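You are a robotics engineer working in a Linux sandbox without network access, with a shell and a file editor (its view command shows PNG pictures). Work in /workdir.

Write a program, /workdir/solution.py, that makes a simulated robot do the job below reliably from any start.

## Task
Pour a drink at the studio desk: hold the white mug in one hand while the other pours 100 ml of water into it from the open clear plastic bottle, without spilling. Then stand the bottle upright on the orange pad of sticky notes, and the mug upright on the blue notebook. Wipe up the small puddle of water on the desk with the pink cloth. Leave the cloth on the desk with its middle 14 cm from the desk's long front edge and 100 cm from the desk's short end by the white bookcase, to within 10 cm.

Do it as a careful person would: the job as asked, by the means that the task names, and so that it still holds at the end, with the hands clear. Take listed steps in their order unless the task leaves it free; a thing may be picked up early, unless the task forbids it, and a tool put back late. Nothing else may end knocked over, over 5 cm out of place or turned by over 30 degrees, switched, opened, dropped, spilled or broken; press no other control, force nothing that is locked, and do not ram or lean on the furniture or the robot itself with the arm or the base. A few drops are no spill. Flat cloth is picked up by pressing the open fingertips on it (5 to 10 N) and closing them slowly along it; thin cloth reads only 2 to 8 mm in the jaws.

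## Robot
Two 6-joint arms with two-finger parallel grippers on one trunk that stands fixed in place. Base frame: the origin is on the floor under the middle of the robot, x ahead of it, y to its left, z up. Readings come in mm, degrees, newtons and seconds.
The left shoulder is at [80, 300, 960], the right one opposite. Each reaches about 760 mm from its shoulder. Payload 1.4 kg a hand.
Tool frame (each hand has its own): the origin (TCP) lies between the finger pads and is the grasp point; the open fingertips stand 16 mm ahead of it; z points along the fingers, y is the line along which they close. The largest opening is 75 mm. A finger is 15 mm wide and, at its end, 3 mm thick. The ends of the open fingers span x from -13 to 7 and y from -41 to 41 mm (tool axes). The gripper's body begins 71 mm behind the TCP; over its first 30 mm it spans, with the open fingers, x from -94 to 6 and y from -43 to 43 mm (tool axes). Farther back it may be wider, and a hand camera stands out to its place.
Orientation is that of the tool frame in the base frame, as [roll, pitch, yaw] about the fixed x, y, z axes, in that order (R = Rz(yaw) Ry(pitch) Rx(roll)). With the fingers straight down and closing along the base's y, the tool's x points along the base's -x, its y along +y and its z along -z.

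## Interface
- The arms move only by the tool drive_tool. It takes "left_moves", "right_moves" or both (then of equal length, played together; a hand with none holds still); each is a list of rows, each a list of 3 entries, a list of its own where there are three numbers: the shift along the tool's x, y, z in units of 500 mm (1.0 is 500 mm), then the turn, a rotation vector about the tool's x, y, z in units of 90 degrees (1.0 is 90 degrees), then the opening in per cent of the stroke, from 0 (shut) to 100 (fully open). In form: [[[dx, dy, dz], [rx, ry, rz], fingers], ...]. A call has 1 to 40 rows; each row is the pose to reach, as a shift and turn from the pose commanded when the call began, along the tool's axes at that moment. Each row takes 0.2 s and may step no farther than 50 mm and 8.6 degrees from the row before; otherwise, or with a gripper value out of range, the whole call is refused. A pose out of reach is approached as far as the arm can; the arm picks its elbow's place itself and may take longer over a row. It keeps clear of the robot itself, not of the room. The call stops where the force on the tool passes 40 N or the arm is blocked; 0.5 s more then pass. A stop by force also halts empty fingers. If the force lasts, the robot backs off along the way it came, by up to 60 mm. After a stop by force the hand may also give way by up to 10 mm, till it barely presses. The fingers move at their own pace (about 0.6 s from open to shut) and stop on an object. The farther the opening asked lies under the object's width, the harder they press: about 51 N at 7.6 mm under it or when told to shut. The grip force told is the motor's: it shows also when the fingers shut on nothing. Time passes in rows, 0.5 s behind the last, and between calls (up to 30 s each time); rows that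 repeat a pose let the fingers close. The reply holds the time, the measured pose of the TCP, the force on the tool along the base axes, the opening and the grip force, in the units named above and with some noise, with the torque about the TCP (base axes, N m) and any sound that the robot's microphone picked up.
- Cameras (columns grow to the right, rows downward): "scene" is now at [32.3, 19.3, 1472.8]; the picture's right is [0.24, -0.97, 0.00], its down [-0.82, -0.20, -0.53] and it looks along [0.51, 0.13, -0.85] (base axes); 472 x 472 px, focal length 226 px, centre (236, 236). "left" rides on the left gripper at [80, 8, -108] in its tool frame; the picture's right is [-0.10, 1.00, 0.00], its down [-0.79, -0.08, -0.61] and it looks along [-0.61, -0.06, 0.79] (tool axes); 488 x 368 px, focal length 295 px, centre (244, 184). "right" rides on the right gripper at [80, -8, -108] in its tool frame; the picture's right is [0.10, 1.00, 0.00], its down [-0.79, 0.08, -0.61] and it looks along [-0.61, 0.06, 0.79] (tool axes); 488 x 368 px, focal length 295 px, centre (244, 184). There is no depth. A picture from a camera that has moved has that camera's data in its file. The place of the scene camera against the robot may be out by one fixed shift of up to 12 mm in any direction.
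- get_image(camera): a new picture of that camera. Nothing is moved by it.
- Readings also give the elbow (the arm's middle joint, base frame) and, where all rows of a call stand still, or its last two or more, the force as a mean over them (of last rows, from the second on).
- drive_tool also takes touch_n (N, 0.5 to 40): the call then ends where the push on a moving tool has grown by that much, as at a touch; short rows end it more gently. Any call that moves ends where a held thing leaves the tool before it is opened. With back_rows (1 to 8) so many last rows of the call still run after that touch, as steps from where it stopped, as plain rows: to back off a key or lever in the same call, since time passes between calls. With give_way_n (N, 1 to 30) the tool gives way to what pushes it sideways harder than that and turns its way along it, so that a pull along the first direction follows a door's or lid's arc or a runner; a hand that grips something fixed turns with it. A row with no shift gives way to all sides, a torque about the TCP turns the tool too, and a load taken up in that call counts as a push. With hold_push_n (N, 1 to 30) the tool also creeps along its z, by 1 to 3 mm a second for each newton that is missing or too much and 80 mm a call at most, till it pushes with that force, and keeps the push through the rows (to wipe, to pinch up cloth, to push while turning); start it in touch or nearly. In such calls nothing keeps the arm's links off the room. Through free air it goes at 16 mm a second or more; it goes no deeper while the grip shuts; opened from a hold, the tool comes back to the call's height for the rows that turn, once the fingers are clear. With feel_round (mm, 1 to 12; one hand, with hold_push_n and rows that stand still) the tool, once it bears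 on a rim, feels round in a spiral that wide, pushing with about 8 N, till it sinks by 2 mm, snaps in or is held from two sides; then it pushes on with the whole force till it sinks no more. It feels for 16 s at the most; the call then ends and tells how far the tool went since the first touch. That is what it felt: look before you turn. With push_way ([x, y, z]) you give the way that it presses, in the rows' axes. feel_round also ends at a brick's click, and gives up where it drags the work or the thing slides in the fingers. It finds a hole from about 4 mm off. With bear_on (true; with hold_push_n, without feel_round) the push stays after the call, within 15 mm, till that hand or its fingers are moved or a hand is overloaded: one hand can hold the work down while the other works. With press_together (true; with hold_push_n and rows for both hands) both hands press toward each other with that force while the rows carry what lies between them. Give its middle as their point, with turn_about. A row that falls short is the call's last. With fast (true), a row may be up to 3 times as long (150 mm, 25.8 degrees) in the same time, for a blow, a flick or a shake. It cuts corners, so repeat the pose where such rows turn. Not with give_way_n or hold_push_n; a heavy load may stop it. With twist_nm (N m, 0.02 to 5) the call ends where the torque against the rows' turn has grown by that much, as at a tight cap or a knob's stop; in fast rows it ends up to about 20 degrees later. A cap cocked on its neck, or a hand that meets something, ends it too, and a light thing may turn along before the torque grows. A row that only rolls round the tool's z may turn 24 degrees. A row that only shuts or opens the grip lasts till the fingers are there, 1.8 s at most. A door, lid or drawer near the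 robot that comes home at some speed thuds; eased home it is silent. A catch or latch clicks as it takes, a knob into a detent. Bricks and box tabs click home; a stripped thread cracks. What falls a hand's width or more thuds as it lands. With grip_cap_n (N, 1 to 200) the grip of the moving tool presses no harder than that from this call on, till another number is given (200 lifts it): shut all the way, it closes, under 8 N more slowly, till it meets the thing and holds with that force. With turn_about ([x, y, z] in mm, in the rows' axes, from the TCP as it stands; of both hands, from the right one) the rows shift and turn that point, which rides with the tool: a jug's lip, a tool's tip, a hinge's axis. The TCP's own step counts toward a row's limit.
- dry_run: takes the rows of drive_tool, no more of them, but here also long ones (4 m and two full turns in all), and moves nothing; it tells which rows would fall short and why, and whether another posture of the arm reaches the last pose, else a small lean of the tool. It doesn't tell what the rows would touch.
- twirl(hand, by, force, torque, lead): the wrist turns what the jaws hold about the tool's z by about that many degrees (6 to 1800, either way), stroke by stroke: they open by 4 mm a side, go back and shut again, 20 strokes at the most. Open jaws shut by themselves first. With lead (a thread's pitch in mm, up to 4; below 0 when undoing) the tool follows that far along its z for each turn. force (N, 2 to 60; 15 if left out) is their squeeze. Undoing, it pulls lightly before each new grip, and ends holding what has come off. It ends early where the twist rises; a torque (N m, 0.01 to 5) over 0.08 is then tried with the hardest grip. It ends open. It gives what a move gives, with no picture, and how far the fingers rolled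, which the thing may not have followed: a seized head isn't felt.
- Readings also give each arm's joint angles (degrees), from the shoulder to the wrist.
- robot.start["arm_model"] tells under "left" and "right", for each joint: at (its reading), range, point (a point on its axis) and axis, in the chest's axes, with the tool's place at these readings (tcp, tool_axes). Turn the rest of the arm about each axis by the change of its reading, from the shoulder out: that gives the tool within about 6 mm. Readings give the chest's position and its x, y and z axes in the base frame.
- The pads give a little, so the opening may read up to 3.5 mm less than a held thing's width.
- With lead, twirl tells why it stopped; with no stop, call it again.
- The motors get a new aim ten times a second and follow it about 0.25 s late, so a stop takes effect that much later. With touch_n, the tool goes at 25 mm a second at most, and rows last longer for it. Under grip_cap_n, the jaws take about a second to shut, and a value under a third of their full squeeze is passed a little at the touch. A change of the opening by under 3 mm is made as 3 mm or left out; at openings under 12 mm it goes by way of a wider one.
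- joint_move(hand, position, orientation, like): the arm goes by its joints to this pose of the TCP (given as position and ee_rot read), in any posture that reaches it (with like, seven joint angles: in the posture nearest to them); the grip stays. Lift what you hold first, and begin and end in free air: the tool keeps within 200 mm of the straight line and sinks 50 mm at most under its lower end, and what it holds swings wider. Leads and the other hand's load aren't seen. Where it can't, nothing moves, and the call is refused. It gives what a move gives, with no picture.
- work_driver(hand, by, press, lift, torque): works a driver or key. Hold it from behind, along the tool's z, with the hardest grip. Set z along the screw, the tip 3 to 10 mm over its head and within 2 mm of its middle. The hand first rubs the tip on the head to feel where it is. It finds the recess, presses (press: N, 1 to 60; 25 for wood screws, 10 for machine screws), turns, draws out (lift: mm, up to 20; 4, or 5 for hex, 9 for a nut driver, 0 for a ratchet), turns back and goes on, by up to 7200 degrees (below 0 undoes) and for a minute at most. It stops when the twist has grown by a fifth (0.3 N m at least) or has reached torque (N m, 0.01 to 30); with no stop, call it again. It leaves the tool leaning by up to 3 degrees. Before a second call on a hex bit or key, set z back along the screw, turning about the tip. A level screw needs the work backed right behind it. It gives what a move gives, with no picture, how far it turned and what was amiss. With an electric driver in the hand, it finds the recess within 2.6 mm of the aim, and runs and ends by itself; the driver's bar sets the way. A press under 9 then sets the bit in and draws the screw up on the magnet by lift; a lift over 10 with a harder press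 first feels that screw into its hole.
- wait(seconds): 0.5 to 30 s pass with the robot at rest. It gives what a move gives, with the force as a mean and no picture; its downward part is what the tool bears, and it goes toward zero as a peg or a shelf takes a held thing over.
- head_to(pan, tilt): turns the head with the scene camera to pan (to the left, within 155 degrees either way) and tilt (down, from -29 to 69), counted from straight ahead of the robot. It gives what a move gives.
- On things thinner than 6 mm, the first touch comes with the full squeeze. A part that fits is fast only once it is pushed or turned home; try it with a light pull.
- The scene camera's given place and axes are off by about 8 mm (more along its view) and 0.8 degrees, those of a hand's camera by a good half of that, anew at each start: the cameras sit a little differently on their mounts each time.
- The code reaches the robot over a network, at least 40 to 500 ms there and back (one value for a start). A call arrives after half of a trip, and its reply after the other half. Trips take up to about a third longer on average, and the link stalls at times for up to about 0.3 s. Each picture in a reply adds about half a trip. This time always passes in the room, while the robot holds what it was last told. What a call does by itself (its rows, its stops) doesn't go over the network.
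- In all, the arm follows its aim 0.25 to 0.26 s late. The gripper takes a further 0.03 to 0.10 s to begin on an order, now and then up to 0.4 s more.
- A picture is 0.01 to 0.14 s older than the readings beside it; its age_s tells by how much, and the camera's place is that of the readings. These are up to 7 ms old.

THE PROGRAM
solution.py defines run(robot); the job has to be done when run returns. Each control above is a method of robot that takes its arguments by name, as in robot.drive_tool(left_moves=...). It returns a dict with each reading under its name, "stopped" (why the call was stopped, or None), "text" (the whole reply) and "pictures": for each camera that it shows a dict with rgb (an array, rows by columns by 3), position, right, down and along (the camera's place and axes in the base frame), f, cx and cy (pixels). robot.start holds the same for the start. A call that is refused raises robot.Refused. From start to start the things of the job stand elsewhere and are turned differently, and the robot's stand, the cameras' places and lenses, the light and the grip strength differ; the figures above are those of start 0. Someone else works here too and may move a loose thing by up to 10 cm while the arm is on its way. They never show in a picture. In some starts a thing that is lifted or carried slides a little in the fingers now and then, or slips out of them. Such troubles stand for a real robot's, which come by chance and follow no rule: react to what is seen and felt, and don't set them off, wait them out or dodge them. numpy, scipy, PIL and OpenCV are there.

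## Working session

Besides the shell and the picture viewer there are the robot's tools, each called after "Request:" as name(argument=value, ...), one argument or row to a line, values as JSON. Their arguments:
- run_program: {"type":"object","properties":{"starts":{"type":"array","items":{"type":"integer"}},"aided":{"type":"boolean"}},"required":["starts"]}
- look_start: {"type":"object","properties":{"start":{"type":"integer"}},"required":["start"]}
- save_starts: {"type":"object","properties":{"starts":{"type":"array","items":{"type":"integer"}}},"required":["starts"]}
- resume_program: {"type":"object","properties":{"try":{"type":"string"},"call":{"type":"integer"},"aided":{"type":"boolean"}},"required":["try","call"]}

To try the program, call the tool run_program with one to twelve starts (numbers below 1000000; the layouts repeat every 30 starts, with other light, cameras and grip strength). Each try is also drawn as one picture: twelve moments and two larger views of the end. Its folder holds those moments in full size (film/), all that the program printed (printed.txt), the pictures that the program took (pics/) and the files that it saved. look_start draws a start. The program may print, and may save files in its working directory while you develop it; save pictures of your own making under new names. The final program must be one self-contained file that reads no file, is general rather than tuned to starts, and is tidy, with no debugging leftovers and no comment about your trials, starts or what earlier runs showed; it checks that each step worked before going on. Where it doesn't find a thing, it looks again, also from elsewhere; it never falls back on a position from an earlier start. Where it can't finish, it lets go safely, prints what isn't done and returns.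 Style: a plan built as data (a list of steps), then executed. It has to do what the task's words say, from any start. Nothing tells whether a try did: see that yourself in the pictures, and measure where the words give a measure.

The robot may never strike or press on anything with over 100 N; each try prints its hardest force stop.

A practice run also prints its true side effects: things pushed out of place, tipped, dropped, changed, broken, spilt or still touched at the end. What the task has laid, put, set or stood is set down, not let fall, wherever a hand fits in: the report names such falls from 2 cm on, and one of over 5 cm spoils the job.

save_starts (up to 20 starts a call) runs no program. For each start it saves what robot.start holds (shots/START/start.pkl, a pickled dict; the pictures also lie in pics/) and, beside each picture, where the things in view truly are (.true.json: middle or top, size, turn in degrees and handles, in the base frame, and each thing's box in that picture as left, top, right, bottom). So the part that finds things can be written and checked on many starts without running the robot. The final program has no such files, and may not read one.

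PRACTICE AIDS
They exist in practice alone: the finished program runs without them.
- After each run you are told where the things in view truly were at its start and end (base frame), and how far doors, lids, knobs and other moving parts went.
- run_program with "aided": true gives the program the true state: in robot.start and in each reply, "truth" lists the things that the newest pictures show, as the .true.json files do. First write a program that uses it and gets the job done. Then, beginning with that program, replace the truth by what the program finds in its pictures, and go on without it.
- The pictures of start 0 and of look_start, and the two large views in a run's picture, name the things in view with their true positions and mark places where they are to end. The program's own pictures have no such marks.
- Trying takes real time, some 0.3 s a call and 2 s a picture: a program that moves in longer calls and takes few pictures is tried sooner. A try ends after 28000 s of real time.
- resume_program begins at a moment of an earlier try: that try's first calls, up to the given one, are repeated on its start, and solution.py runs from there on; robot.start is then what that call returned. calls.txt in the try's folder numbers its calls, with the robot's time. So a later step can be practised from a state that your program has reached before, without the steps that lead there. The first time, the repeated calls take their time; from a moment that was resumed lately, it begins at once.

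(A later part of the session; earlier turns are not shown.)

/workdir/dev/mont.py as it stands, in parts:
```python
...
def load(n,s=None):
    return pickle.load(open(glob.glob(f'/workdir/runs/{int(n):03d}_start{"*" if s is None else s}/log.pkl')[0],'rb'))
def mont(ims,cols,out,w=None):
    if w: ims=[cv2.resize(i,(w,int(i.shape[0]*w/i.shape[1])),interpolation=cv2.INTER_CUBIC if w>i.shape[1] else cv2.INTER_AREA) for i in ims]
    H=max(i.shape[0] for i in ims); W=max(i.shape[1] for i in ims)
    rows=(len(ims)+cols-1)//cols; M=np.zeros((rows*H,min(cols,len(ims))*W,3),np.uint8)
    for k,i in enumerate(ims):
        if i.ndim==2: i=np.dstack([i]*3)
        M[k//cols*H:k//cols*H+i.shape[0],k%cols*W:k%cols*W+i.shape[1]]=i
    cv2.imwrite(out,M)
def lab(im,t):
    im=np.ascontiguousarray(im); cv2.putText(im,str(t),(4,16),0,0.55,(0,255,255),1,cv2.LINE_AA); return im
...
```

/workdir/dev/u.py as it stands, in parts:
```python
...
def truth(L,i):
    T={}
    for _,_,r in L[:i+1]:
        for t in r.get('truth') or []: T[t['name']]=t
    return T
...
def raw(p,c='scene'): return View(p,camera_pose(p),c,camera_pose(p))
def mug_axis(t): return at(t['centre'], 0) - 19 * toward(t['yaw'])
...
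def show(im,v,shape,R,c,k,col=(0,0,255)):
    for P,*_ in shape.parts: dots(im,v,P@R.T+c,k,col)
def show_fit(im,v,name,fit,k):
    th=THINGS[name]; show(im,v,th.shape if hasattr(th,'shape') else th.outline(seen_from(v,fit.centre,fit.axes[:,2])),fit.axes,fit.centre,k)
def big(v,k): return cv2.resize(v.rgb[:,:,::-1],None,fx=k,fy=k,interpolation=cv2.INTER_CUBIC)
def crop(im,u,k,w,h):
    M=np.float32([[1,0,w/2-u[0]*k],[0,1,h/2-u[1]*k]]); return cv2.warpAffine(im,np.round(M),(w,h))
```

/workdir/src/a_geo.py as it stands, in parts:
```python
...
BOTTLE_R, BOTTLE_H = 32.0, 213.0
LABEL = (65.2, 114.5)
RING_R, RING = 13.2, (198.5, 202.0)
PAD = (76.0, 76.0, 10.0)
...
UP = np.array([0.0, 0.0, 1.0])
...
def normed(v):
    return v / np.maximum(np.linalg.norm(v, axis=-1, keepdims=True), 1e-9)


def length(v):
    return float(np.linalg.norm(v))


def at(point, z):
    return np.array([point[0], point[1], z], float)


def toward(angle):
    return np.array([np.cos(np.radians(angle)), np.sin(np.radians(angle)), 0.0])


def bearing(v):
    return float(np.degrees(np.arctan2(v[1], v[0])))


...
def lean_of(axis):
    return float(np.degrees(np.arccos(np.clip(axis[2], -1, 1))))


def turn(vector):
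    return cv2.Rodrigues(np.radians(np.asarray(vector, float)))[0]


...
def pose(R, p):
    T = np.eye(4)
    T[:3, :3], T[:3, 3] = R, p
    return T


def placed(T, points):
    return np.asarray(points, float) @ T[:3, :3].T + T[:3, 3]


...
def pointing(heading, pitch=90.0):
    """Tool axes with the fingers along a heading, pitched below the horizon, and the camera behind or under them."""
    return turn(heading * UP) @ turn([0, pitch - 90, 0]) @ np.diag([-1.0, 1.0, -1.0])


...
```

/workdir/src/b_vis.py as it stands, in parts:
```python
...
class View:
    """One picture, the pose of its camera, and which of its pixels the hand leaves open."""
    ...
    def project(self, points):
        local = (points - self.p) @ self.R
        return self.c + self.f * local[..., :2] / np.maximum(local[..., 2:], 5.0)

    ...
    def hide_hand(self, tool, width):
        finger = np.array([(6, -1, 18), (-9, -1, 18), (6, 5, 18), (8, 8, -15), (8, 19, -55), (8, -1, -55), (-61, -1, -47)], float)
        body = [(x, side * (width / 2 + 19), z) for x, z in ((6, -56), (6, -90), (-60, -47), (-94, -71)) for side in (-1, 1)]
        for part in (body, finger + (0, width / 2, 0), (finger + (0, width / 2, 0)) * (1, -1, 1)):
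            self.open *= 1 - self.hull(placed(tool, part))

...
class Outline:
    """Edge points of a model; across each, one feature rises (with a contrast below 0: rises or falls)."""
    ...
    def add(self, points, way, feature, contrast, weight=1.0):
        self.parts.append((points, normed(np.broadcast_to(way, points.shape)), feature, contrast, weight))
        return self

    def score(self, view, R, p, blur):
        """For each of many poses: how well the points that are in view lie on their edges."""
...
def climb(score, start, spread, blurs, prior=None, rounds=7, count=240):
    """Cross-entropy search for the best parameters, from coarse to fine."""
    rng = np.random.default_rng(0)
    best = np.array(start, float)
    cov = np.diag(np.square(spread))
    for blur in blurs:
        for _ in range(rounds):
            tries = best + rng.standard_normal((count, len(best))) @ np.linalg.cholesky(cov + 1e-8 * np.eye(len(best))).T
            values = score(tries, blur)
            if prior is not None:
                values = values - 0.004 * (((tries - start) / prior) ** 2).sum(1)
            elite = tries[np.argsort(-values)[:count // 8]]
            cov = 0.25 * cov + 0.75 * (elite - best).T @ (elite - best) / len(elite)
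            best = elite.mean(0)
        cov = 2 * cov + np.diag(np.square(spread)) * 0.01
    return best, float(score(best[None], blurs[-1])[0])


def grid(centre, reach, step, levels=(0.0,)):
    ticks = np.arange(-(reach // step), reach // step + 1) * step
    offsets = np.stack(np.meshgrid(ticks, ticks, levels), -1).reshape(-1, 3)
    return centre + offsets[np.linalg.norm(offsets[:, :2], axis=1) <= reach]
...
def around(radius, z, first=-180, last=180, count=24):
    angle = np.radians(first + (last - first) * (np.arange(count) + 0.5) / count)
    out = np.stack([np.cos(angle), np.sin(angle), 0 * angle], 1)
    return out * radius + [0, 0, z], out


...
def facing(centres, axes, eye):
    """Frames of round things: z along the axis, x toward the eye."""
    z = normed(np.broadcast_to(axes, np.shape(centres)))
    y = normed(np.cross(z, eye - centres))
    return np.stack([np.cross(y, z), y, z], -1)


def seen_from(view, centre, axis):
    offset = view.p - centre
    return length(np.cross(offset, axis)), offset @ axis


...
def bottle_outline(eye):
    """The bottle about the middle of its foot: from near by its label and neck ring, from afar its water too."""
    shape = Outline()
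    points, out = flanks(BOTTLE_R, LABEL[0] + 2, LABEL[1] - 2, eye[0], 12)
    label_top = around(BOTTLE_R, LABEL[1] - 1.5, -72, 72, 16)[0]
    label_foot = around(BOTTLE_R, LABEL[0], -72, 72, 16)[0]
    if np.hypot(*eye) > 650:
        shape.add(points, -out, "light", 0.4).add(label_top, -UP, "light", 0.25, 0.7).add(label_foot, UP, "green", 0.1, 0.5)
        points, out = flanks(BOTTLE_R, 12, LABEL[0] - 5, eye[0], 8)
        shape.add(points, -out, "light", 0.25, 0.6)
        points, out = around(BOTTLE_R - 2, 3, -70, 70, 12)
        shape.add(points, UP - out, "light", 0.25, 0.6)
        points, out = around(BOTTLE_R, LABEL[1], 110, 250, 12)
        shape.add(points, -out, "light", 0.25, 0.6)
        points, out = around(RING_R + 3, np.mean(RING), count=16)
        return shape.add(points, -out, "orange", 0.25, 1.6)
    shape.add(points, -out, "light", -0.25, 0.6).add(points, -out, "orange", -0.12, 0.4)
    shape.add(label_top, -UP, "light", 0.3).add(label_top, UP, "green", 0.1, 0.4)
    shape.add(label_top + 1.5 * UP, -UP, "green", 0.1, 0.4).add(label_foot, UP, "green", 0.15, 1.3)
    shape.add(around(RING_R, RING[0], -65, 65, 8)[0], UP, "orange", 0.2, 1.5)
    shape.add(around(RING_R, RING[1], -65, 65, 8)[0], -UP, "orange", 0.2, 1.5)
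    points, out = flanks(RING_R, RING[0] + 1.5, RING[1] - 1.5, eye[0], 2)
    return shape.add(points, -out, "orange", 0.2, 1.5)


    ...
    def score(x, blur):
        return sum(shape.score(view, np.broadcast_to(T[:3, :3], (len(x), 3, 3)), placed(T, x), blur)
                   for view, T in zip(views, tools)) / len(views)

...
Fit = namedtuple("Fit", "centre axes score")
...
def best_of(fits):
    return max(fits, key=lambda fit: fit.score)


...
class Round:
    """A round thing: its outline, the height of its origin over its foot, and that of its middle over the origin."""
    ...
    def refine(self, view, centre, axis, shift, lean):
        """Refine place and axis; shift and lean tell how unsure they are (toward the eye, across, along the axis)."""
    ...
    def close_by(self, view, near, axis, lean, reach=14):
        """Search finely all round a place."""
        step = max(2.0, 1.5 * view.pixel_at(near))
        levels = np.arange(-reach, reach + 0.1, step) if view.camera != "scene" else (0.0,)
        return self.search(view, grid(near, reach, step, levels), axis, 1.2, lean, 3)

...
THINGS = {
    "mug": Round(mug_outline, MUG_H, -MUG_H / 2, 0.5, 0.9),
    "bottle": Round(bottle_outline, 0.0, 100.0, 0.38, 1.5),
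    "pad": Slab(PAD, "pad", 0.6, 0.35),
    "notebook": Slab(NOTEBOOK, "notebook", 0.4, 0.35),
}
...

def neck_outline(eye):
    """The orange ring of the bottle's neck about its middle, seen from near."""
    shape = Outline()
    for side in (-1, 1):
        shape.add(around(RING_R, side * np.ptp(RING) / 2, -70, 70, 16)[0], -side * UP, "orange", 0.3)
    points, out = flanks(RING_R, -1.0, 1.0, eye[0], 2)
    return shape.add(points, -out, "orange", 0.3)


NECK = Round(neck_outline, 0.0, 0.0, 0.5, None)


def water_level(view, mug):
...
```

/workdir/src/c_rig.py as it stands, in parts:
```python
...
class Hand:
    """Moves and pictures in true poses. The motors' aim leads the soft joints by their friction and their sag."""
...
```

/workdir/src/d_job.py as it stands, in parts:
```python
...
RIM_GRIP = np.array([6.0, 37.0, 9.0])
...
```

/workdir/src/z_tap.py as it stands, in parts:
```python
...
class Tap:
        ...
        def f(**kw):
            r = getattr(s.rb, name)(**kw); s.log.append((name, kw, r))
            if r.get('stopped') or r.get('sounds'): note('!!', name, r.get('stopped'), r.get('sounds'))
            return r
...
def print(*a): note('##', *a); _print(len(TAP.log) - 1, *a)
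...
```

View /workdir/v/m.png

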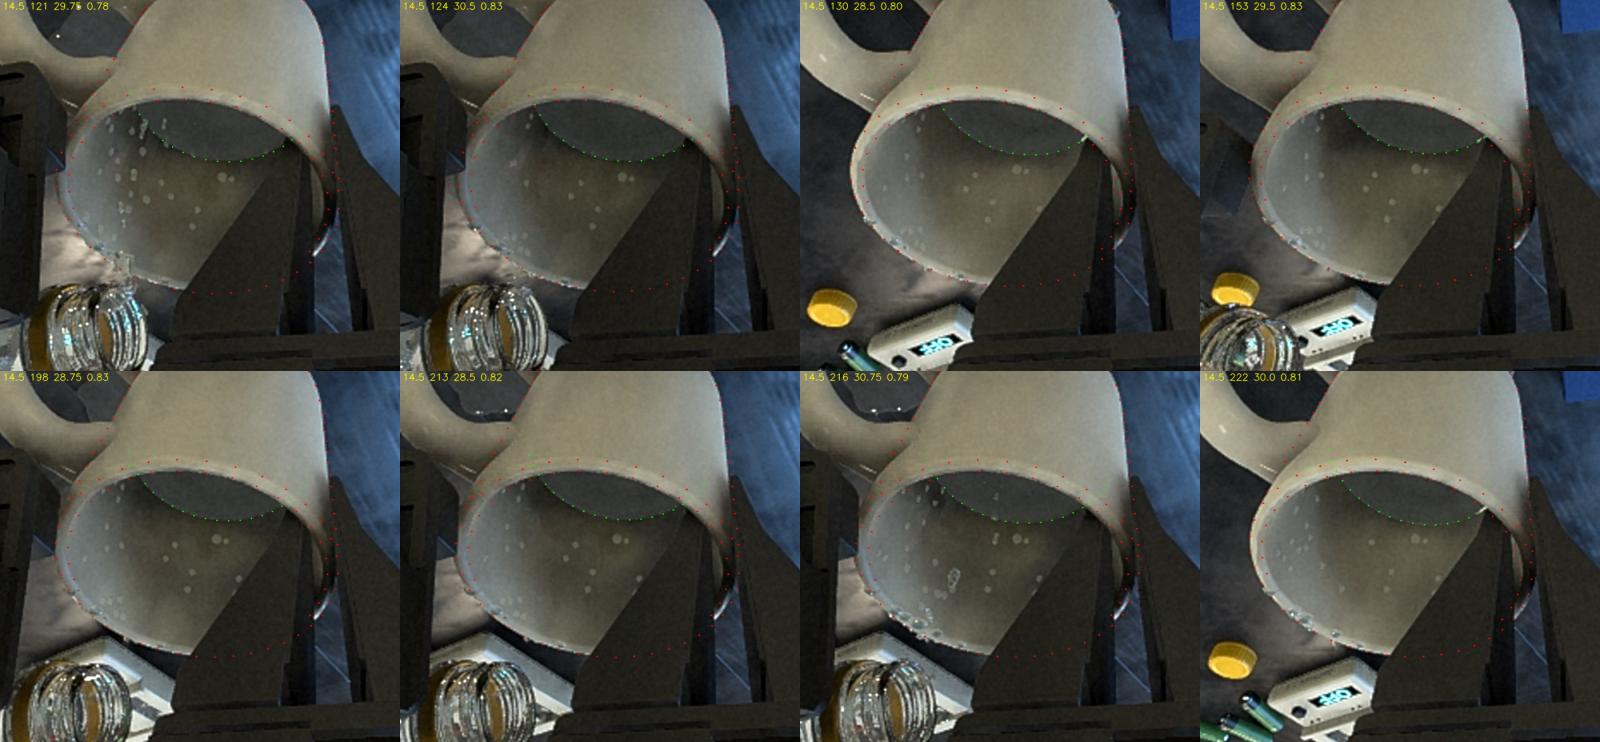

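```bash
cd /workdir; grep -E "held bottle" runs/014_start5/notes.txt | cut -c1-100; grep -E "held bottle" runs/014_start20/notes.txt | cut -c1-100; grep -E "held mug" runs/014_start20/notes.txt | sed -n '5~4p' | cut -c1-100; ls runs/014_start5/film; python3 - <<'E'
exec(open('/workdir/dev/u.py').read())
L=load('14','5')
ims=[lab(np.clip(big(raw(L[i][2]['pictures']['left']),1.6)*2.0,0,255).astype(np.uint8),str(i)) for i in (168,216)]
mont(ims,2,'/workdir/v/m.png',780)
for i in range(152,218,6): print(i,L[i][0],L[i][2].get('left_ft_force'),L[i][2].get('left_wrist_torque'),L[i][2].get('left_position'),L[i][2].get('left_ee_rot'))
E
```

```text
47 held bottle 0.42 [107.6   0.6  19.7] 2.39 59.7 T[ 2.7 -2.3  0.6] 2/0
50 held bottle 0.42 [107.8   0.6  19.4] 0.15 59.4 T[-0.2 -3.7 -3.1] 1/2
52 held bottle 0.38 [107.3   2.1  20.4] 1.73 58.9 T[-1.6 -3.7 -3.1] 2/0
132 held bottle 0.37 [108.1   1.8  19.3] 0.45 58.9 T[-1.  -1.3 -1.4] 3/0
228 held bottle 0.42 [107.3   2.9  20. ] 0.55 58.3 T[-2.4  2.8  0.1] 4/0
54 held bottle 0.53 [105.7  -0.8  15.2] 2.46 59.5 T[-8.4  2.5  1.5] 0/0
57 held bottle 0.57 [105.6  -0.7  15.5] 0.16 59.5 T[-6.7  1.1 -7.2] 0/2
59 held bottle 0.56 [105.8  -1.1  15. ] 0.16 59.5 T[-6.9 -1.9 -1.6] 3/0
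160 held bottle 0.59 [105.7  -0.2  15.7] 0.51 59.0 T[-7.8  2.7  0.4] 2/0
81 held mug 0.71 [ -8.9 -34.6  -7.2] 3.73 6.8 T[-4.6 -2.3  0.7] 4/0
93 held mug 0.71 [ -8.8 -34.6  -7.1] 0.23 6.8 T[-2.1 -0.6  1.5] 4/3
105 held mug 0.67 [ -8.8 -34.7  -7.4] 0.44 6.5 T[-1.5  1.   1.3] 4/2
117 held mug 0.67 [ -8.7 -34.7  -7.2] 0.72 6.5 T[-1.3  0.8  1.1] 4/2
129 held mug 0.65 [ -9.  -34.7  -6.4] 0.23 6.8 T[0.4 1.5 1.7] 4/3
141 held mug 0.65 [ -8.9 -34.7  -6.3] 0.43 6.8 T[0.6 1.6 1.2] 4/3
155 held mug 0.82 [ -9.  -36.4  -5.8] 0.86 6.8 T[-1.4 -1.7  0.9] 5/4
00_0s.png
01_21s.png
02_51s.png
03_77s.png
04_109s.png
05_137s.png
06_170s.png
07_206s.png
08_255s.png
09_314s.png
10_374s.png
11_461s.png
152 get_image None None None None
158 wait [-0.8, 2.3, -2.3] [0.07, 0.19, -0.05] [404.8, 103.5, 876.6] [179.7, 0.0, -158.4]
164 wait [-0.8, 2.9, -3.3] [0.03, 0.12, 0.01] [406.2, 106.6, 876.1] [179.3, 0.3, -158.2]
170 wait [-0.2, 3.2, -1.4] [0.09, 0.12, -0.01] [407.9, 109.3, 875.4] [178.9, 0.9, -158.0]
176 wait [-0.9, 3.4, -0.6] [0.09, 0.1, 0.0] [409.2, 112.5, 874.9] [178.3, 1.4, -157.8]
182 wait [-1.0, 3.9, -3.1] [0.1, 0.14, 0.05] [410.7, 115.2, 874.6] [177.9, 1.8, -157.6]
188 wait [-0.1, 4.8, -3.7] [0.1, 0.12, 0.1] [411.5, 117.8, 873.9] [177.5, 2.1, -157.4]
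194 wait [0.0, 5.7, -4.3] [0.14, 0.13, 0.13] [412.7, 121.2, 873.4] [176.9, 2.6, -157.3]
200 wait [0.3, 6.4, -2.8] [0.1, 0.11, 0.11] [414.2, 124.0, 873.0] [176.5, 3.0, -157.0]
206 wait [1.5, 6.1, -3.2] [0.13, 0.14, 0.13] [415.3, 127.2, 872.4] [176.0, 3.4, -156.8]
212 wait [0.6, 6.7, -3.6] [0.18, 0.15, 0.17] [416.4, 130.2, 872.0] [175.5, 3.8, -156.7]
```

View /workdir/v/m.png

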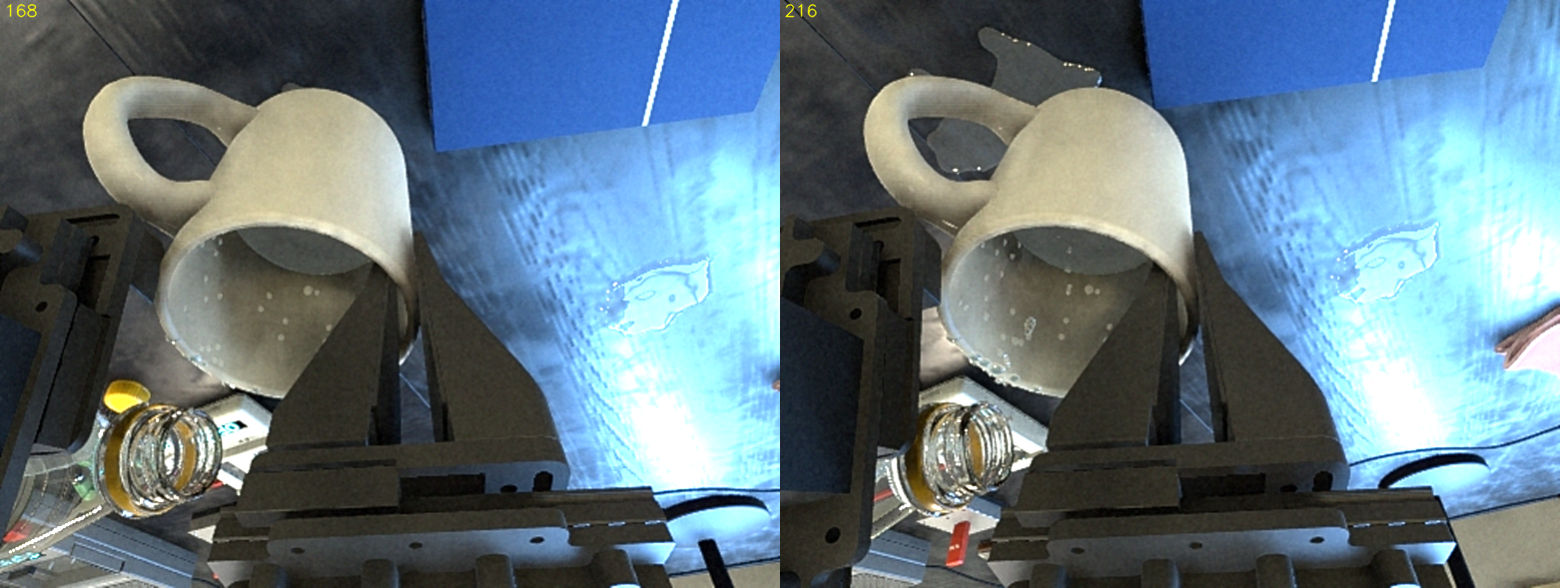

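```bash
cd /workdir; cat > dev/t5.py <<'E'
exec(open('/workdir/dev/u.py').read())
ims=[]
for run,s in (('14','5'),('14','20')):
    L=load(run,s); dd=glob.glob(f'/workdir/runs/{int(run):03d}_start{s}')[0]; N=pickle.load(open(dd+'/notes.pkl','rb'))
    S=[n for n in N if n[1]=='sight' and n[2]['name']=='bottle' and n[2]['camera']=='right']
    for i,_,d in S[5:6]:
        v=View(L[i][2]['pictures']['right'],d['T'],'right',None); f=Fit(*d['fit']); k=9
        im=np.clip(big(v,k)*1.3,0,255).astype(np.uint8); show_fit(im,v,'bottle',f,k)
        c=f.centre+200*f.axes[:,2]; print(i,length(c-v.p),v.project(c))
        ims.append(lab(crop(im,v.project(c),k,600,600),f'{s} {i}'))
    K=[n for n in N if n[1]=='neck']
    for i,_,d in (K[1],K[3],K[12]):
        v=View(L[i][2]['pictures']['left'],d['T'],'left',None); f=Fit(*d['fit']); k=5 if i>K[1][0] else 8
        im=np.clip(big(v,k)*1.6,0,255).astype(np.uint8); show(im,v,neck_outline(seen_from(v,f.centre,f.axes[:,2])),f.axes,f.centre,k)
        ims.append(lab(crop(im,v.project(f.centre),k,600,600),f'{s} {i} {length(f.centre-v.p):.0f}'))
mont(ims,4,'/workdir/v/m.png',400)
E
python3 dev/t5.py
```

```text
40 249.95392402532477 [225.5 215.8]
46 248.35199285597724 [230.9 210.9]
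```

View /workdir/v/m.png

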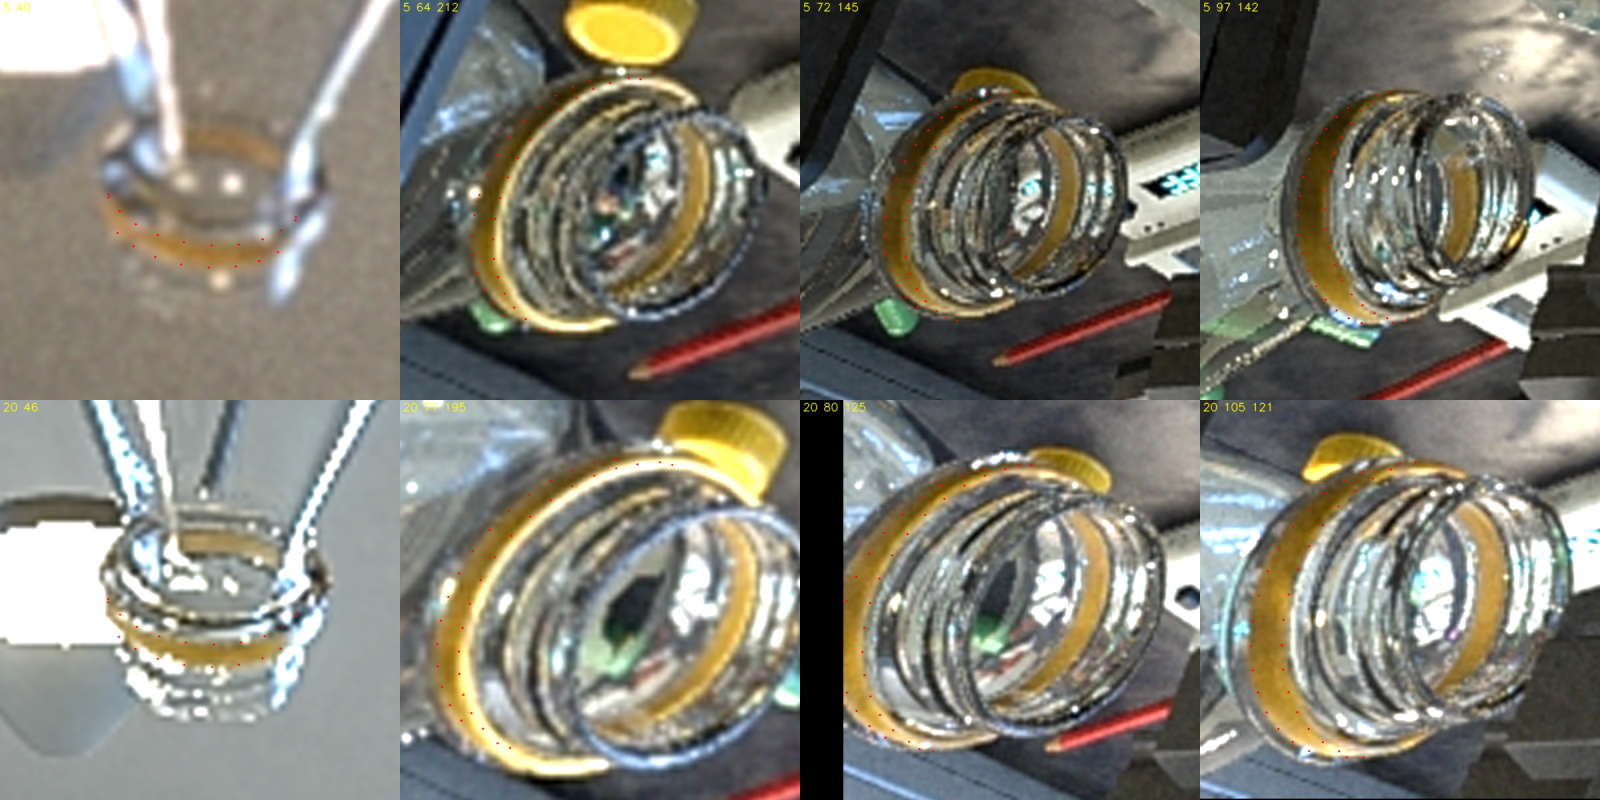

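```bash
cd /workdir; cat > dev/t6.py <<'E'
exec(open('/workdir/dev/u.py').read())
from scipy.optimize import minimize
def ring_outline(eye,Ro,Ri,h,wf=0.6):
    shape=Outline()
    for first,side,w in ((-90,1,1.0),(90,-1,wf)):
        for radius,sign in ((Ro,-1),(Ri,1)):
            points,out=around(radius,sign*side*h/2,first,first+180,18)
            shape.add(points,sign*(out-np.outer(out[:,0]*eye[0]/max(eye[1],0.2*eye[0]),UP)),"orange",0.3,w)
    return shape
if __name__=='__main__':
  res=[]
  for dd in sorted(glob.glob('/workdir/runs/01[034]_start*')):
    L=pickle.load(open(dd+'/log.pkl','rb')); N=pickle.load(open(dd+'/notes.pkl','rb'))
    for i,tag,d in N:
        if tag!='sight' or d['name']!='bottle' or d['camera']=='scene': continue
        f=Fit(*d['fit']); C=d['T']; c=f.centre+200*f.axes[:,2]
        if f.score<0.75 or (C[:3,3]-c)[2]<20: continue
        cam=d['camera']; pics=[j for j in range(max(0,i-7),i+1) if L[j][0]=='get_image' and cam in L[j][2]['pictures']]
        j=max(pics,key=lambda j:THINGS['bottle'].score(View(L[j][2]['pictures'][cam],C,cam,None),f.centre,f.axes[:,2]))
        v=View(L[j][2]['pictures'][cam],C,cam,None); F=facing(c,UP,v.p); eye=seen_from(v,c,UP); sight=normed(c-v.p); e1=F[:,1]; e2=np.cross(sight,e1)
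        def sc(x,blur): return np.array([ring_outline(eye,p[2],p[2]-1.2,3.5).score(v,F[None],(c+p[0]*e1+p[1]*e2)[None],blur)[0] for p in x])
        b,val=climb(sc,[0,0,14.2],[1.5,1.5,1.0],(1.2,0.7),rounds=4,count=64)
        tb=[t for t in truth(L,j).values() if 'bottle' in t['name']][0]
        dt=length(at(tb['centre'],tb['foot_top_z'][0]+200)-v.p)
        res.append((b[2],b[2]*dt/length(c-v.p),val,length(c-v.p)))
        print(dd[-11:],j,cam,round(length(c-v.p)),round(dt),b,round(val,2))
  res=np.array(res); print(np.median(res[res[:,2]>0.5],0), res[res[:,2]>0.5].std(0))
E
python3 dev/t6.py | tail -25
```

```text
/010_start0 9 right 332 325 [ 0.1 -2.3 16. ] 0.62
013_start11 9 right 319 315 [-0.2  0.1 14. ] 0.69
013_start11 11 right 328 312 [ 0.2 -1.4 13.8] 0.64
013_start11 36 right 330 317 [-0.3 -1.3 13.9] 0.64
013_start20 7 right 430 429 [-0.7 -0.6 13.8] 0.43
013_start20 9 right 452 447 [1.9 2.5 1.8] 0.83
013_start20 11 right 446 438 [1.5 2.1 6.4] 0.74
013_start20 38 right 439 433 [1.3 2.2 5.7] 0.75
/013_start7 9 right 317 327 [-0.   0.3 12.7] 0.65
/013_start7 11 right 336 329 [-1.8 -1.1 14.1] 0.54
/013_start7 64 right 332 326 [-1.7 -0.9 14. ] 0.58
014_start20 7 right 436 429 [-2.1 -1.8 15.4] 0.46
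014_start20 9 right 450 444 [3.5 2.2 1.5] 0.85
014_start20 11 right 444 437 [0.3 2.4 2.2] 0.91
014_start20 42 right 439 433 [1.6 2.8 4.2] 0.81
014_start20 170 right 297 292 [-2.8 -1.  14.7] 0.59
[ 13.3  13.1   0.7 334.5] [ 5.4  5.3  0.1 60.6]
```

```bash
cd /workdir; cat > dev/t7.py <<'E'
__name__='x'; exec(open('/workdir/dev/t6.py').read())
ims=[]
for run,s in (('14','5'),('14','20'),('13','7'),('13','11'),('10','0')):
    L=load(run,s); dd=glob.glob(f'/workdir/runs/{int(run):03d}_start{s}')[0]; N=pickle.load(open(dd+'/notes.pkl','rb'))
    K=[n for n in N if n[1]=='neck']; lines=[l for l in open(dd+'/notes.txt') if l.split()[1:2]==['neck']]
    print('==',s)
    for k in ((0,1,2,3,8,14) if run=='14' else (2,6,10)):
        if k>=len(K): continue
        i,_,d=K[k]; f=Fit(*d['fit']); ring=f.centre-np.array(lines[k].split('[')[1].split(']')[0].split(),float)
        if f.score<0.5: continue
        v=View(L[i][2]['pictures']['left'],d['T'],'left',None); c0=v.p+(f.centre-v.p)*1.1; ax=normed(f.axes[:,2]); F=facing(c0,ax,v.p); eye=seen_from(v,c0,ax); sight=normed(c0-v.p); e1=F[:,1]; e2=np.cross(sight,e1)
        def P(p):
            c=c0+p[0]*e1+p[1]*e2+p[2]*sight; a=normed(ax+np.radians(p[3])*F[:,0]+np.radians(p[4])*F[:,1]); return facing(c,a,v.p),c
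        def sc(x,blur): return np.array([ring_outline(eye,14.8,p[5],p[6]).score(v,P(p)[0][None],P(p)[1][None],blur)[0] for p in x])
        b,val=climb(sc,[0,0,0,0,0,13.8,3.5],[1,1,7,3,3,.3,.3],(2.0,1.2,0.7),rounds=5,count=96)
        R,c=P(b); T={t['name']:t for t in L[i][2]['truth']}; tb=T['water bottle']; M=d['mug']
        mugoff=at(mug_axis(T['mug']),T['mug']['centre'][2])-placed(M,(0,0,-47.5))
        print(i,round(val,2),b[3:],'dist',round(length(c-v.p)),'miss',c-ring,'along',round((c-ring)@sight,1),'| ring-centre',round(length(c+mugoff-tb['centre']),1),round(lean_of(normed(c+mugoff-tb['centre']))),round(lean_of(R[:,2])),tb['tilt'],round(bearing(c+mugoff-tb['centre'])),round(bearing(R[:,2])))
        if k in (1,14,6,2) and len(ims)<8:
            kk=5 if length(c-v.p)<180 else 7; im=np.clip(big(v,kk)*1.6,0,255).astype(np.uint8); show(im,v,ring_outline(eye,14.8,b[5],b[6]),R,c,kk); ims.append(lab(crop(im,v.project(c),kk,600,600),f'{s} {i}'))
mont(ims,4,'/workdir/v/m.png',400)
E
python3 dev/t7.py
```

```text
== 5
60 0.67 [ 3.  -3.5 13.6  3.7] dist 249 miss [ 15.7  -7.3 -13.9] along 21.6 | ring-centre 84.8 75 75 72 121 129
64 0.65 [ 0.6  1.2 14.   3.5] dist 245 miss [ 17.2  -8.7 -12.6] along 22.4 | ring-centre 85.3 74 71 71 122 127
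67 0.66 [ 0.3  2.1 13.9  3.1] dist 213 miss [ 17.8  -6.5 -12.7] along 22.5 | ring-centre 87.7 77 73 74 121 126
72 0.68 [-2.6 -3.5 13.7  2.9] dist 172 miss [ 13.8  -8.4 -10.7] along 18.7 | ring-centre 90.2 78 78 76 121 124
85 0.71 [-3.  -4.2 13.5  2.8] dist 166 miss [13.  -9.  -8.8] along 17.1 | ring-centre 90.9 84 84 82 122 126
103 0.67 [-3.1 -3.9 13.5  3.2] dist 158 miss [ 13.2 -11.7  -8.2] along 17.3 | ring-centre 93.8 91 93 89 122 125
== 20
67 0.58 [ 3.7 -6.1 13.5  3.5] dist 225 miss [ 1.7 -6.1 -9.1] along 7.4 | ring-centre 85.6 70 73 69 125 129
71 0.67 [ 2.7 -1.4 13.4  1.9] dist 206 miss [-1.6 -4.  -9.8] along 3.9 | ring-centre 87.0 71 70 69 125 127
76 0.66 [-0.2 -1.7 13.6  2.1] dist 183 miss [-2.7 -3.6 -7.2] along 1.7 | ring-centre 90.0 72 74 71 129 126
80 0.62 [-0.8  2.9 13.4  2.7] dist 145 miss [ 0.6 -6.2 -7. ] along 5.2 | ring-centre 89.3 77 73 74 127 126
93 0.67 [-0.5  3.7 13.8  3.2] dist 140 miss [ 0.8 -6.7 -6.9] along 5.2 | ring-centre 92.0 81 77 79 126 123
111 0.71 [-0.7 -1.4 13.3  2.7] dist 135 miss [-0.5 -6.8 -4.2] along 2.6 | ring-centre 93.6 86 86 85 126 126
== 7
89 0.79 [ 2.2  2.8 13.1  2. ] dist 153 miss [ 7.4 -2.1 -4.9] along 9.1 | ring-centre 96.8 73 74 72 126 125
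99 0.8 [ 3.3 -2.3 13.   2.1] dist 155 miss [ 8.8 -2.9 -4.7] along 10.4 | ring-centre 96.2 78 81 77 126 127
111 0.82 [ 1.1  0.2 12.9  2. ] dist 153 miss [ 6.  -1.7 -2.4] along 6.6 | ring-centre 98.9 80 83 81 127 126
== 11
82 0.72 [-2.1  2.1 13.4  1.9] dist 148 miss [10.2 -5.6 -1.3] along 10.6 | ring-centre 92.4 74 72 72 130 125
94 0.73 [-0.4  1.2 13.3  1.9] dist 147 miss [10.1 -5.7 -1.2] along 10.3 | ring-centre 91.8 79 78 77 131 126
== 0
65 0.67 [ 5.5 -1.5 13.4  2.7] dist 131 miss [10.  -3.9 -6.9] along 12.0 | ring-centre 93.3 73 72 73 125 127
75 0.65 [ 2.9 -0.3 13.1  2.6] dist 144 miss [ 7.5 -2.7 -6. ] along 9.5 | ring-centre 92.3 79 78 77 125 127
87 0.66 [ 2.3 -2.6 13.1  3.2] dist 144 miss [ 6.4 -3.4 -3.9] along 7.4 | ring-centre 94.0 83 82 82 126 128
```

View /workdir/v/m.png

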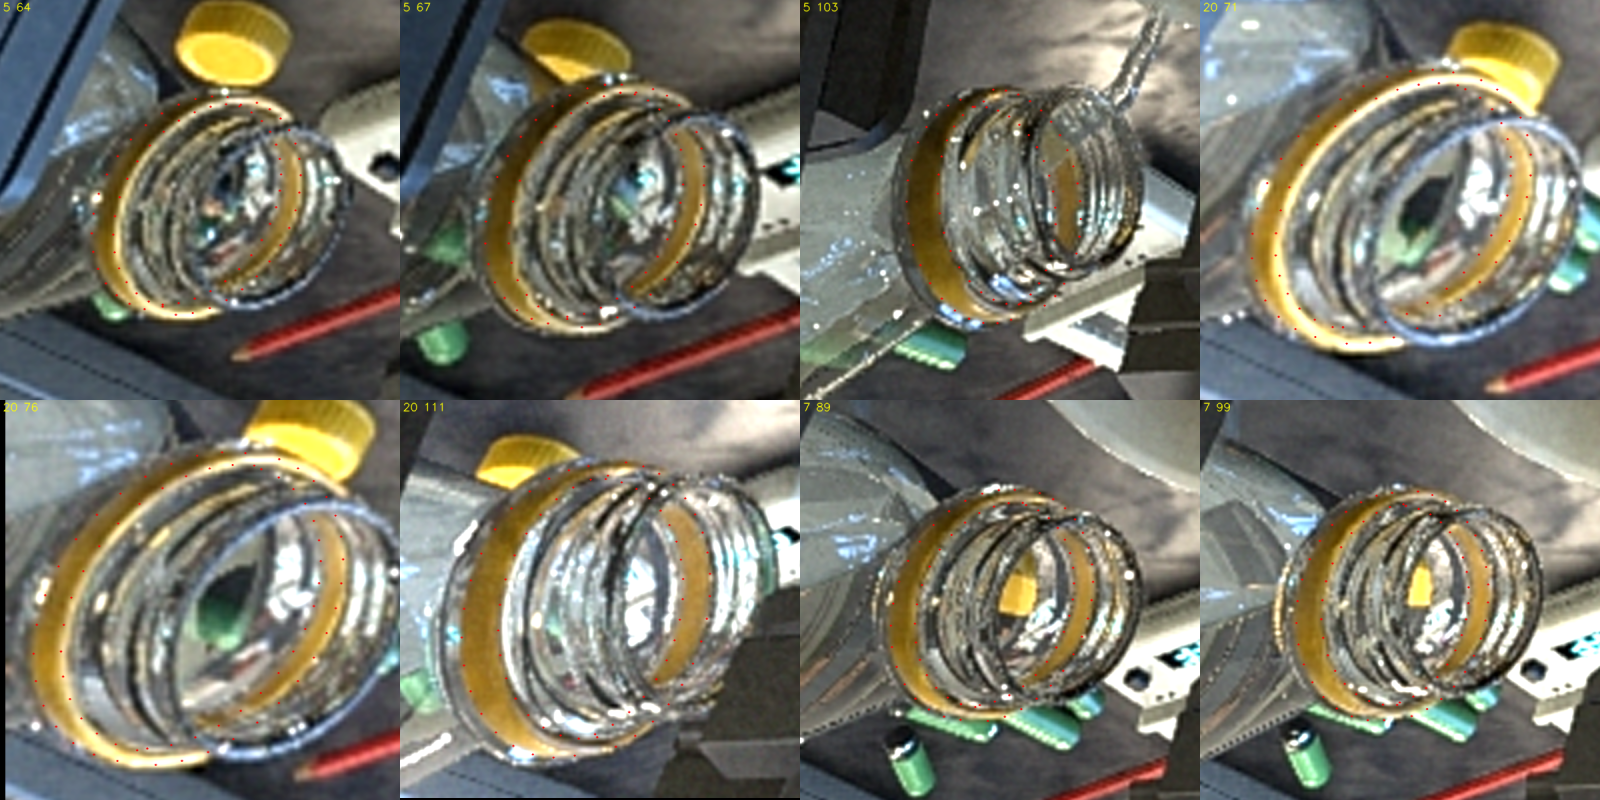

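```bash
cd /workdir; ls runs/014_start20/film; python3 - <<'E'
import cv2,glob
fs=sorted(glob.glob('/workdir/runs/014_start20/film/*'))
im=cv2.imread(fs[6]); print(im.shape)
cv2.imwrite('/workdir/v/m.png',im)
E
```

```text
00_0s.png
01_22s.png
02_45s.png
03_76s.png
04_95s.png
05_126s.png
06_149s.png
07_185s.png
08_214s.png
09_256s.png
10_310s.png
11_371s.png
(400, 640, 3)
```

View /workdir/v/m.png

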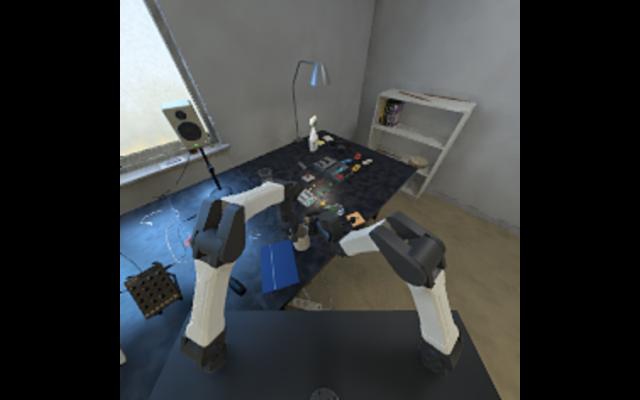

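```bash
cd /workdir; cat > dev/clr.py <<'E'
exec(open('/workdir/dev/u.py').read())
from scipy.spatial import cKDTree, ConvexHull
rng=np.random.default_rng(0)
def fill(P,n=2500):
    P=np.array(P,float); H=ConvexHull(P); tri=P[H.simplices]; a=np.linalg.norm(np.cross(tri[:,1]-tri[:,0],tri[:,2]-tri[:,0]),axis=1)
    k=rng.choice(len(tri),n,p=a/a.sum()); w=rng.dirichlet([.6,.6,.6],n); return np.vstack([P,(tri[k]*w[:,:,None]).sum(1)])
def box(x,y,z): return fill([(a,b,c) for a in x for b in y for c in z])
def hand(w,cam):
    f=np.array([(6,0,16),(-13,0,16),(6,4,16),(8,8,-15),(8,19,-55),(8,0,-55),(-61,0,-47),(-61,19,-47),(-70,19,-71),(-70,0,-71),(6,19,-71)],float)+(0,w/2,0)
    return np.vstack([fill(f),fill(f*(1,-1,1)),box((-94,6),(-43,43),(-101,-71)),box((-75,10),(-35,35),(-170,-101)),box((55,103),(cam-24,cam+24),(-135,-92))])
LH,RH=hand(7,8),hand(59,-8)
mug=np.vstack([around(39,z,count=120)[0] for z in range(-40,1,4)])
def handle(ways): return np.vstack([np.outer([1]*1,r*toward(w)+z*UP) for w in ways for r,z in ((44,-9),(52,-10),(60,-13),(67,-19),(72,-25),(77,-45))])
bottle=np.vstack([around(r,z,count=40)[0] for z,r in zip(np.arange(140,214,3.),np.interp(np.arange(140,214,3.),(150,165,180,192,196,213),(32,28,20,14,16.5,13.7)))])
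def study(spin=18,mh=-15,short=13,above=26,fore=0,deep=0,slide=0,pitch=10,tilts=(72,85,100)):
    out=[]
    R0=pointing(0,pitch); held=np.linalg.inv(pose(R0,(108+slide)*UP+(4+deep)*R0[:,2]))
    Lt=pose(pointing(mh),pointing(mh)@RIM_GRIP); Lp=placed(Lt,LH)
    for t in tilts:
        ab=above+np.interp(t,(66,72,85),(10,5,0)); R=turn([-t,0,0])@turn([0,0,spin]); lip=np.array([fore,-short,ab])
        B=pose(R,lip-R@(BOTTLE_H*UP+12*toward(90-spin))); Rp=placed(B@np.linalg.inv(held),RH); Bp=placed(B,bottle)
        d=lambda A,B_:round(cKDTree(A).query(B_)[0].min())
        out.append((d(Rp,Lp),d(Rp,mug),d(Rp,handle(range(0,360,4))),d(Bp,Lp),d(Bp,np.vstack([mug,handle(range(0,360,4))]))))
    return out
if __name__=='__main__':
  print('hands, hand-mug, hand-handle, bottle-left, bottle-mug')
  for kw in ({},dict(deep=8,slide=8),dict(above=32),dict(spin=25),dict(spin=30),dict(spin=25,mh=-30),dict(spin=25,mh=0),dict(spin=25,above=30,short=15),dict(spin=25,above=30,short=15,fore=-5),dict(spin=25,above=30,short=15,pitch=6),dict(spin=25,above=30,short=15,deep=8,slide=8)):
    print(kw,study(**kw))
E
python3 dev/clr.py
```

```text
hands, hand-mug, hand-handle, bottle-left, bottle-mug
{} [(38, 22, 6, 16, 8), (27, 26, 13, 14, 16), (21, 27, 24, 11, 25)]
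{'deep': 8, 'slide': 8} [(27, 12, 1, 16, 8), (17, 16, 8, 14, 16), (12, 18, 18, 11, 25)]
{'above': 32} [(38, 22, 11, 13, 14), (28, 27, 19, 10, 21), (21, 30, 30, 5, 31)]
{'spin': 25} [(36, 26, 11, 16, 8), (23, 30, 19, 14, 16), (14, 33, 30, 11, 25)]
{'spin': 30} [(34, 29, 13, 16, 8), (21, 33, 23, 14, 16), (10, 37, 34, 11, 25)]
{'spin': 25, 'mh': -30} [(38, 26, 11, 13, 8), (25, 30, 19, 13, 16), (14, 33, 30, 10, 25)]
{'spin': 25, 'mh': 0} [(33, 26, 11, 17, 8), (21, 30, 19, 15, 16), (11, 33, 30, 11, 25)]
{'spin': 25, 'above': 30, 'short': 15} [(37, 28, 15, 15, 13), (25, 33, 23, 13, 21), (15, 36, 34, 8, 29)]
{'spin': 25, 'above': 30, 'short': 15, 'fore': -5} [(40, 31, 16, 16, 13), (29, 36, 25, 14, 21), (19, 40, 36, 9, 29)]
{'spin': 25, 'above': 30, 'short': 15, 'pitch': 6} [(45, 32, 17, 15, 13), (33, 37, 26, 13, 21), (23, 44, 38, 8, 29)]
{'spin': 25, 'above': 30, 'short': 15, 'deep': 8, 'slide': 8} [(27, 18, 8, 15, 13), (15, 22, 17, 13, 21), (6, 27, 27, 8, 29)]
```

```bash
cd /workdir; cat > dev/t8.py <<'E'
__name__='x'; exec(open('/workdir/dev/clr.py').read())
for kw in (dict(spin=22,short=15,fore=-4,deep=-3,above=26),dict(spin=22,short=15,fore=-4,deep=-3,above=28),dict(spin=22,short=15,fore=-4,deep=5,slide=8,above=26),dict(spin=22,short=15,fore=-4,deep=-3,above=26,mh=-5),dict(spin=22,short=15,fore=-4,deep=-3,above=26,mh=-25)):
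    print(kw,study(**kw,tilts=(68,72,80,85,92,100)))
E
python3 dev/t8.py
```

```text
{'spin': 22, 'short': 15, 'fore': -4, 'deep': -3, 'above': 26} [(45, 29, 11, 18, 8), (42, 30, 13, 18, 10), (35, 33, 18, 17, 15), (31, 35, 21, 16, 17), (26, 36, 26, 14, 21), (24, 37, 31, 12, 26)]
{'spin': 22, 'short': 15, 'fore': -4, 'deep': -3, 'above': 28} [(45, 29, 13, 17, 10), (42, 30, 15, 17, 11), (35, 33, 20, 16, 17), (31, 35, 22, 15, 19), (27, 37, 27, 12, 23), (24, 38, 33, 11, 27)]
{'spin': 22, 'short': 15, 'fore': -4, 'deep': 5, 'slide': 8, 'above': 26} [(35, 18, 5, 18, 8), (32, 20, 6, 18, 10), (25, 23, 11, 17, 15), (20, 24, 13, 16, 17), (17, 27, 18, 14, 21), (15, 27, 23, 12, 26)]
{'spin': 22, 'short': 15, 'fore': -4, 'deep': -3, 'above': 26, 'mh': -5} [(44, 29, 11, 19, 8), (41, 30, 13, 19, 10), (34, 33, 18, 17, 15), (30, 35, 21, 17, 17), (26, 36, 26, 14, 21), (22, 37, 31, 12, 26)]
{'spin': 22, 'short': 15, 'fore': -4, 'deep': -3, 'above': 26, 'mh': -25} [(47, 29, 11, 16, 8), (44, 30, 13, 16, 10), (36, 33, 18, 16, 15), (32, 35, 21, 15, 17), (27, 36, 26, 13, 21), (24, 37, 31, 12, 26)]
```

```bash
cd /workdir; python3 - <<'E'
p='src/a_geo.py'; s=open(p).read()
s=s.replace("RING_R, RING = 13.2, (198.5, 202.0)","RING_R, RING_INNER, RING = 14.7, 13.4, (198.8, 201.7)")
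open(p,'w').write(s)

p='src/b_vis.py'; s=open(p).read()
s=s.replace("around(RING_R + 3, np.mean(RING), count=16)","around(RING_R + 1.5, np.mean(RING), count=16)")
a=s.index('def neck_outline'); b=s.index('NECK = ')
s=s[:a]+'''def neck_outline(eye):
    """The orange ring of the bottle's neck about its middle, seen from the mouth; its far half shows through."""
    shape = Outline()
    for first, side, weight in ((-90, 1, 1.0), (90, -1, 0.6)):
        for radius, sign in ((RING_R, -1), (RING_INNER, 1)):
            points, out = around(radius, sign * side * np.ptp(RING) / 2, first, first + 180, 18)
            across = out - np.outer(out[:, 0] * eye[0] / max(eye[1], 0.2 * eye[0]), UP)
            shape.add(points, sign * across, "orange", 0.3, weight)
    return shape


'''+s[b:]
s=s.replace("NECK = Round(neck_outline, 0.0, 0.0, 0.5, None)","NECK = Round(neck_outline, 0.0, 0.0, 0.42, None)")
s=s.replace("    return best\n\n\n\n\ndef puddle","    return best\n\n\ndef puddle")
open(p,'w').write(s)
E
cat > dev/t9.py <<'E'
exec(open('/workdir/dev/u.py').read())
for run,s in (('14','5'),('14','20'),('13','5'),('13','20'),('13','7'),('13','11'),('10','0')):
    L=load(run,s); dd=glob.glob(f'/workdir/runs/{int(run):03d}_start{s}')[0]; N=pickle.load(open(dd+'/notes.pkl','rb'))
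    K=[n for n in N if n[1]=='neck']; lines=[l for l in open(dd+'/notes.txt') if l.split()[1:2]==['neck']]
    print('==',run,s); miss=np.zeros(3); o=[]
    for k in range(0,min(len(K),26 if s!='20' or run=='14' else 3)):
        i,_,d=K[k]; f=Fit(*d['fit']); ring=f.centre-np.array(lines[k].split('[')[1].split(']')[0].split(),float)
        v=View(L[i][2]['pictures']['left'],d['T'],'left',None); ax=normed(f.axes[:,2]); t=time.time()
        h=Hand(type('K',(),{'reply':L[0][2]}),'left'); v.hide_hand(d['T']@np.linalg.inv(h.given_mount),7)
        g=NECK.refine(v,ring+miss,ax,4,2)
        if k<2 or g.score<0.55: g=best_of([g,NECK.close_by(v,ring+miss,ax,2,42 if k==0 else 20)])
        if k==0: print('  false',[round(NECK.close_by(v,ring+dv,ax,2,25).score,2) for dv in (np.array([0,0,-70]),np.array([60,0,0]),np.array([0,-70,-20]))])
        if g.score>0.42: miss=g.centre-ring
        if k<4 or k%3==0: o.append(f"{k}:{g.score:.2f}{np.round(g.centre-ring).astype(int)}")
    print('  ',' '.join(o))
E
python3 dev/t9.py
```

```text
== 14 5
  false [0.19, 0.46, 0.19]
   0:0.67[ 14  -7 -13] 1:0.65[ 14  -8 -11] 2:0.65[ 14  -6 -10] 3:0.67[ 13  -8 -10] 6:0.68[14 -8 -9] 9:0.71[ 14 -10  -9] 12:0.72[ 12 -11  -9] 15:0.63[ 12 -10  -7] 18:0.62[ 11 -11  -7] 21:0.67[ 13  -4 -12] 24:0.63[ 14  -8 -10]
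== 14 20
  false [0.11, 0.29, 0.11]
   0:0.57[ 1 -6 -9] 1:0.65[ -2  -4 -10] 2:0.65[-2 -4 -7] 3:0.61[ 1 -6 -7] 6:0.64[ 0 -6 -6] 9:0.68[-1 -6 -5] 12:0.72[-1 -6 -4] 15:0.72[-1 -6 -4] 18:0.70[-2 -7 -3] 21:0.66[-4 -5 -2] 24:0.66[-5 -4 -1]
== 13 5
  false [0.1, 0.3, 0.06]
   0:0.55[  8 -11  -3] 1:0.69[ 15 -15  -6] 2:0.70[ 11 -14  -4] 3:0.52[ 12 -14  -4] 6:0.61[ 10 -11  -3] 9:0.42[ 13 -23  -7] 12:0.27[19 -4  4]
== 13 20
  false [0.14, 0.26, 0.04]
   0:0.27[ 25 -30 -22] 1:0.36[ -2 -18 -10] 2:0.37[ -7 -15  -6]
== 13 7
  false [0.11, 0.39, 0.1]
   0:0.66[10 -3 -6] 1:0.71[13 -4 -9] 2:0.78[10 -3 -6] 3:0.79[ 9 -3 -6] 6:0.78[ 9 -3 -5] 9:0.81[ 8 -2 -4] 12:0.78[ 8 -2 -5] 15:0.81[ 8 -2 -4] 18:0.76[ 7 -2 -4] 21:0.74[ 6 -1 -5] 24:0.72[ 8 -5 -5]
== 13 11
  false [0.14, 0.41, 0.03]
   0:0.55[10 -8 -5] 1:0.73[10 -9 -4] 2:0.73[11 -9 -4] 3:0.66[ 9 -4 -3] 6:0.70[11 -6 -2] 9:0.70[11 -6 -2] 12:0.57[ 8 -6 -4] 15:0.61[ 9 -6 -2] 18:0.71[12 -6 -3] 21:0.73[12 -6 -2] 24:0.71[12 -9 -3]
== 10 0
  false [0.13, 0.45, 0.05]
   0:0.58[14 -4 -9] 1:0.68[ 8 -3 -6] 2:0.66[ 9 -4 -6] 3:0.66[ 9 -4 -7] 6:0.65[ 8 -3 -6] 9:0.67[ 9 -3 -6] 12:0.61[ 8 -3 -4] 15:0.59[ 7 -3 -3] 18:0.58[ 5 -1 -3] 21:0.59[ 7 -3 -4] 24:0.54[ 5 -1 -4]
```

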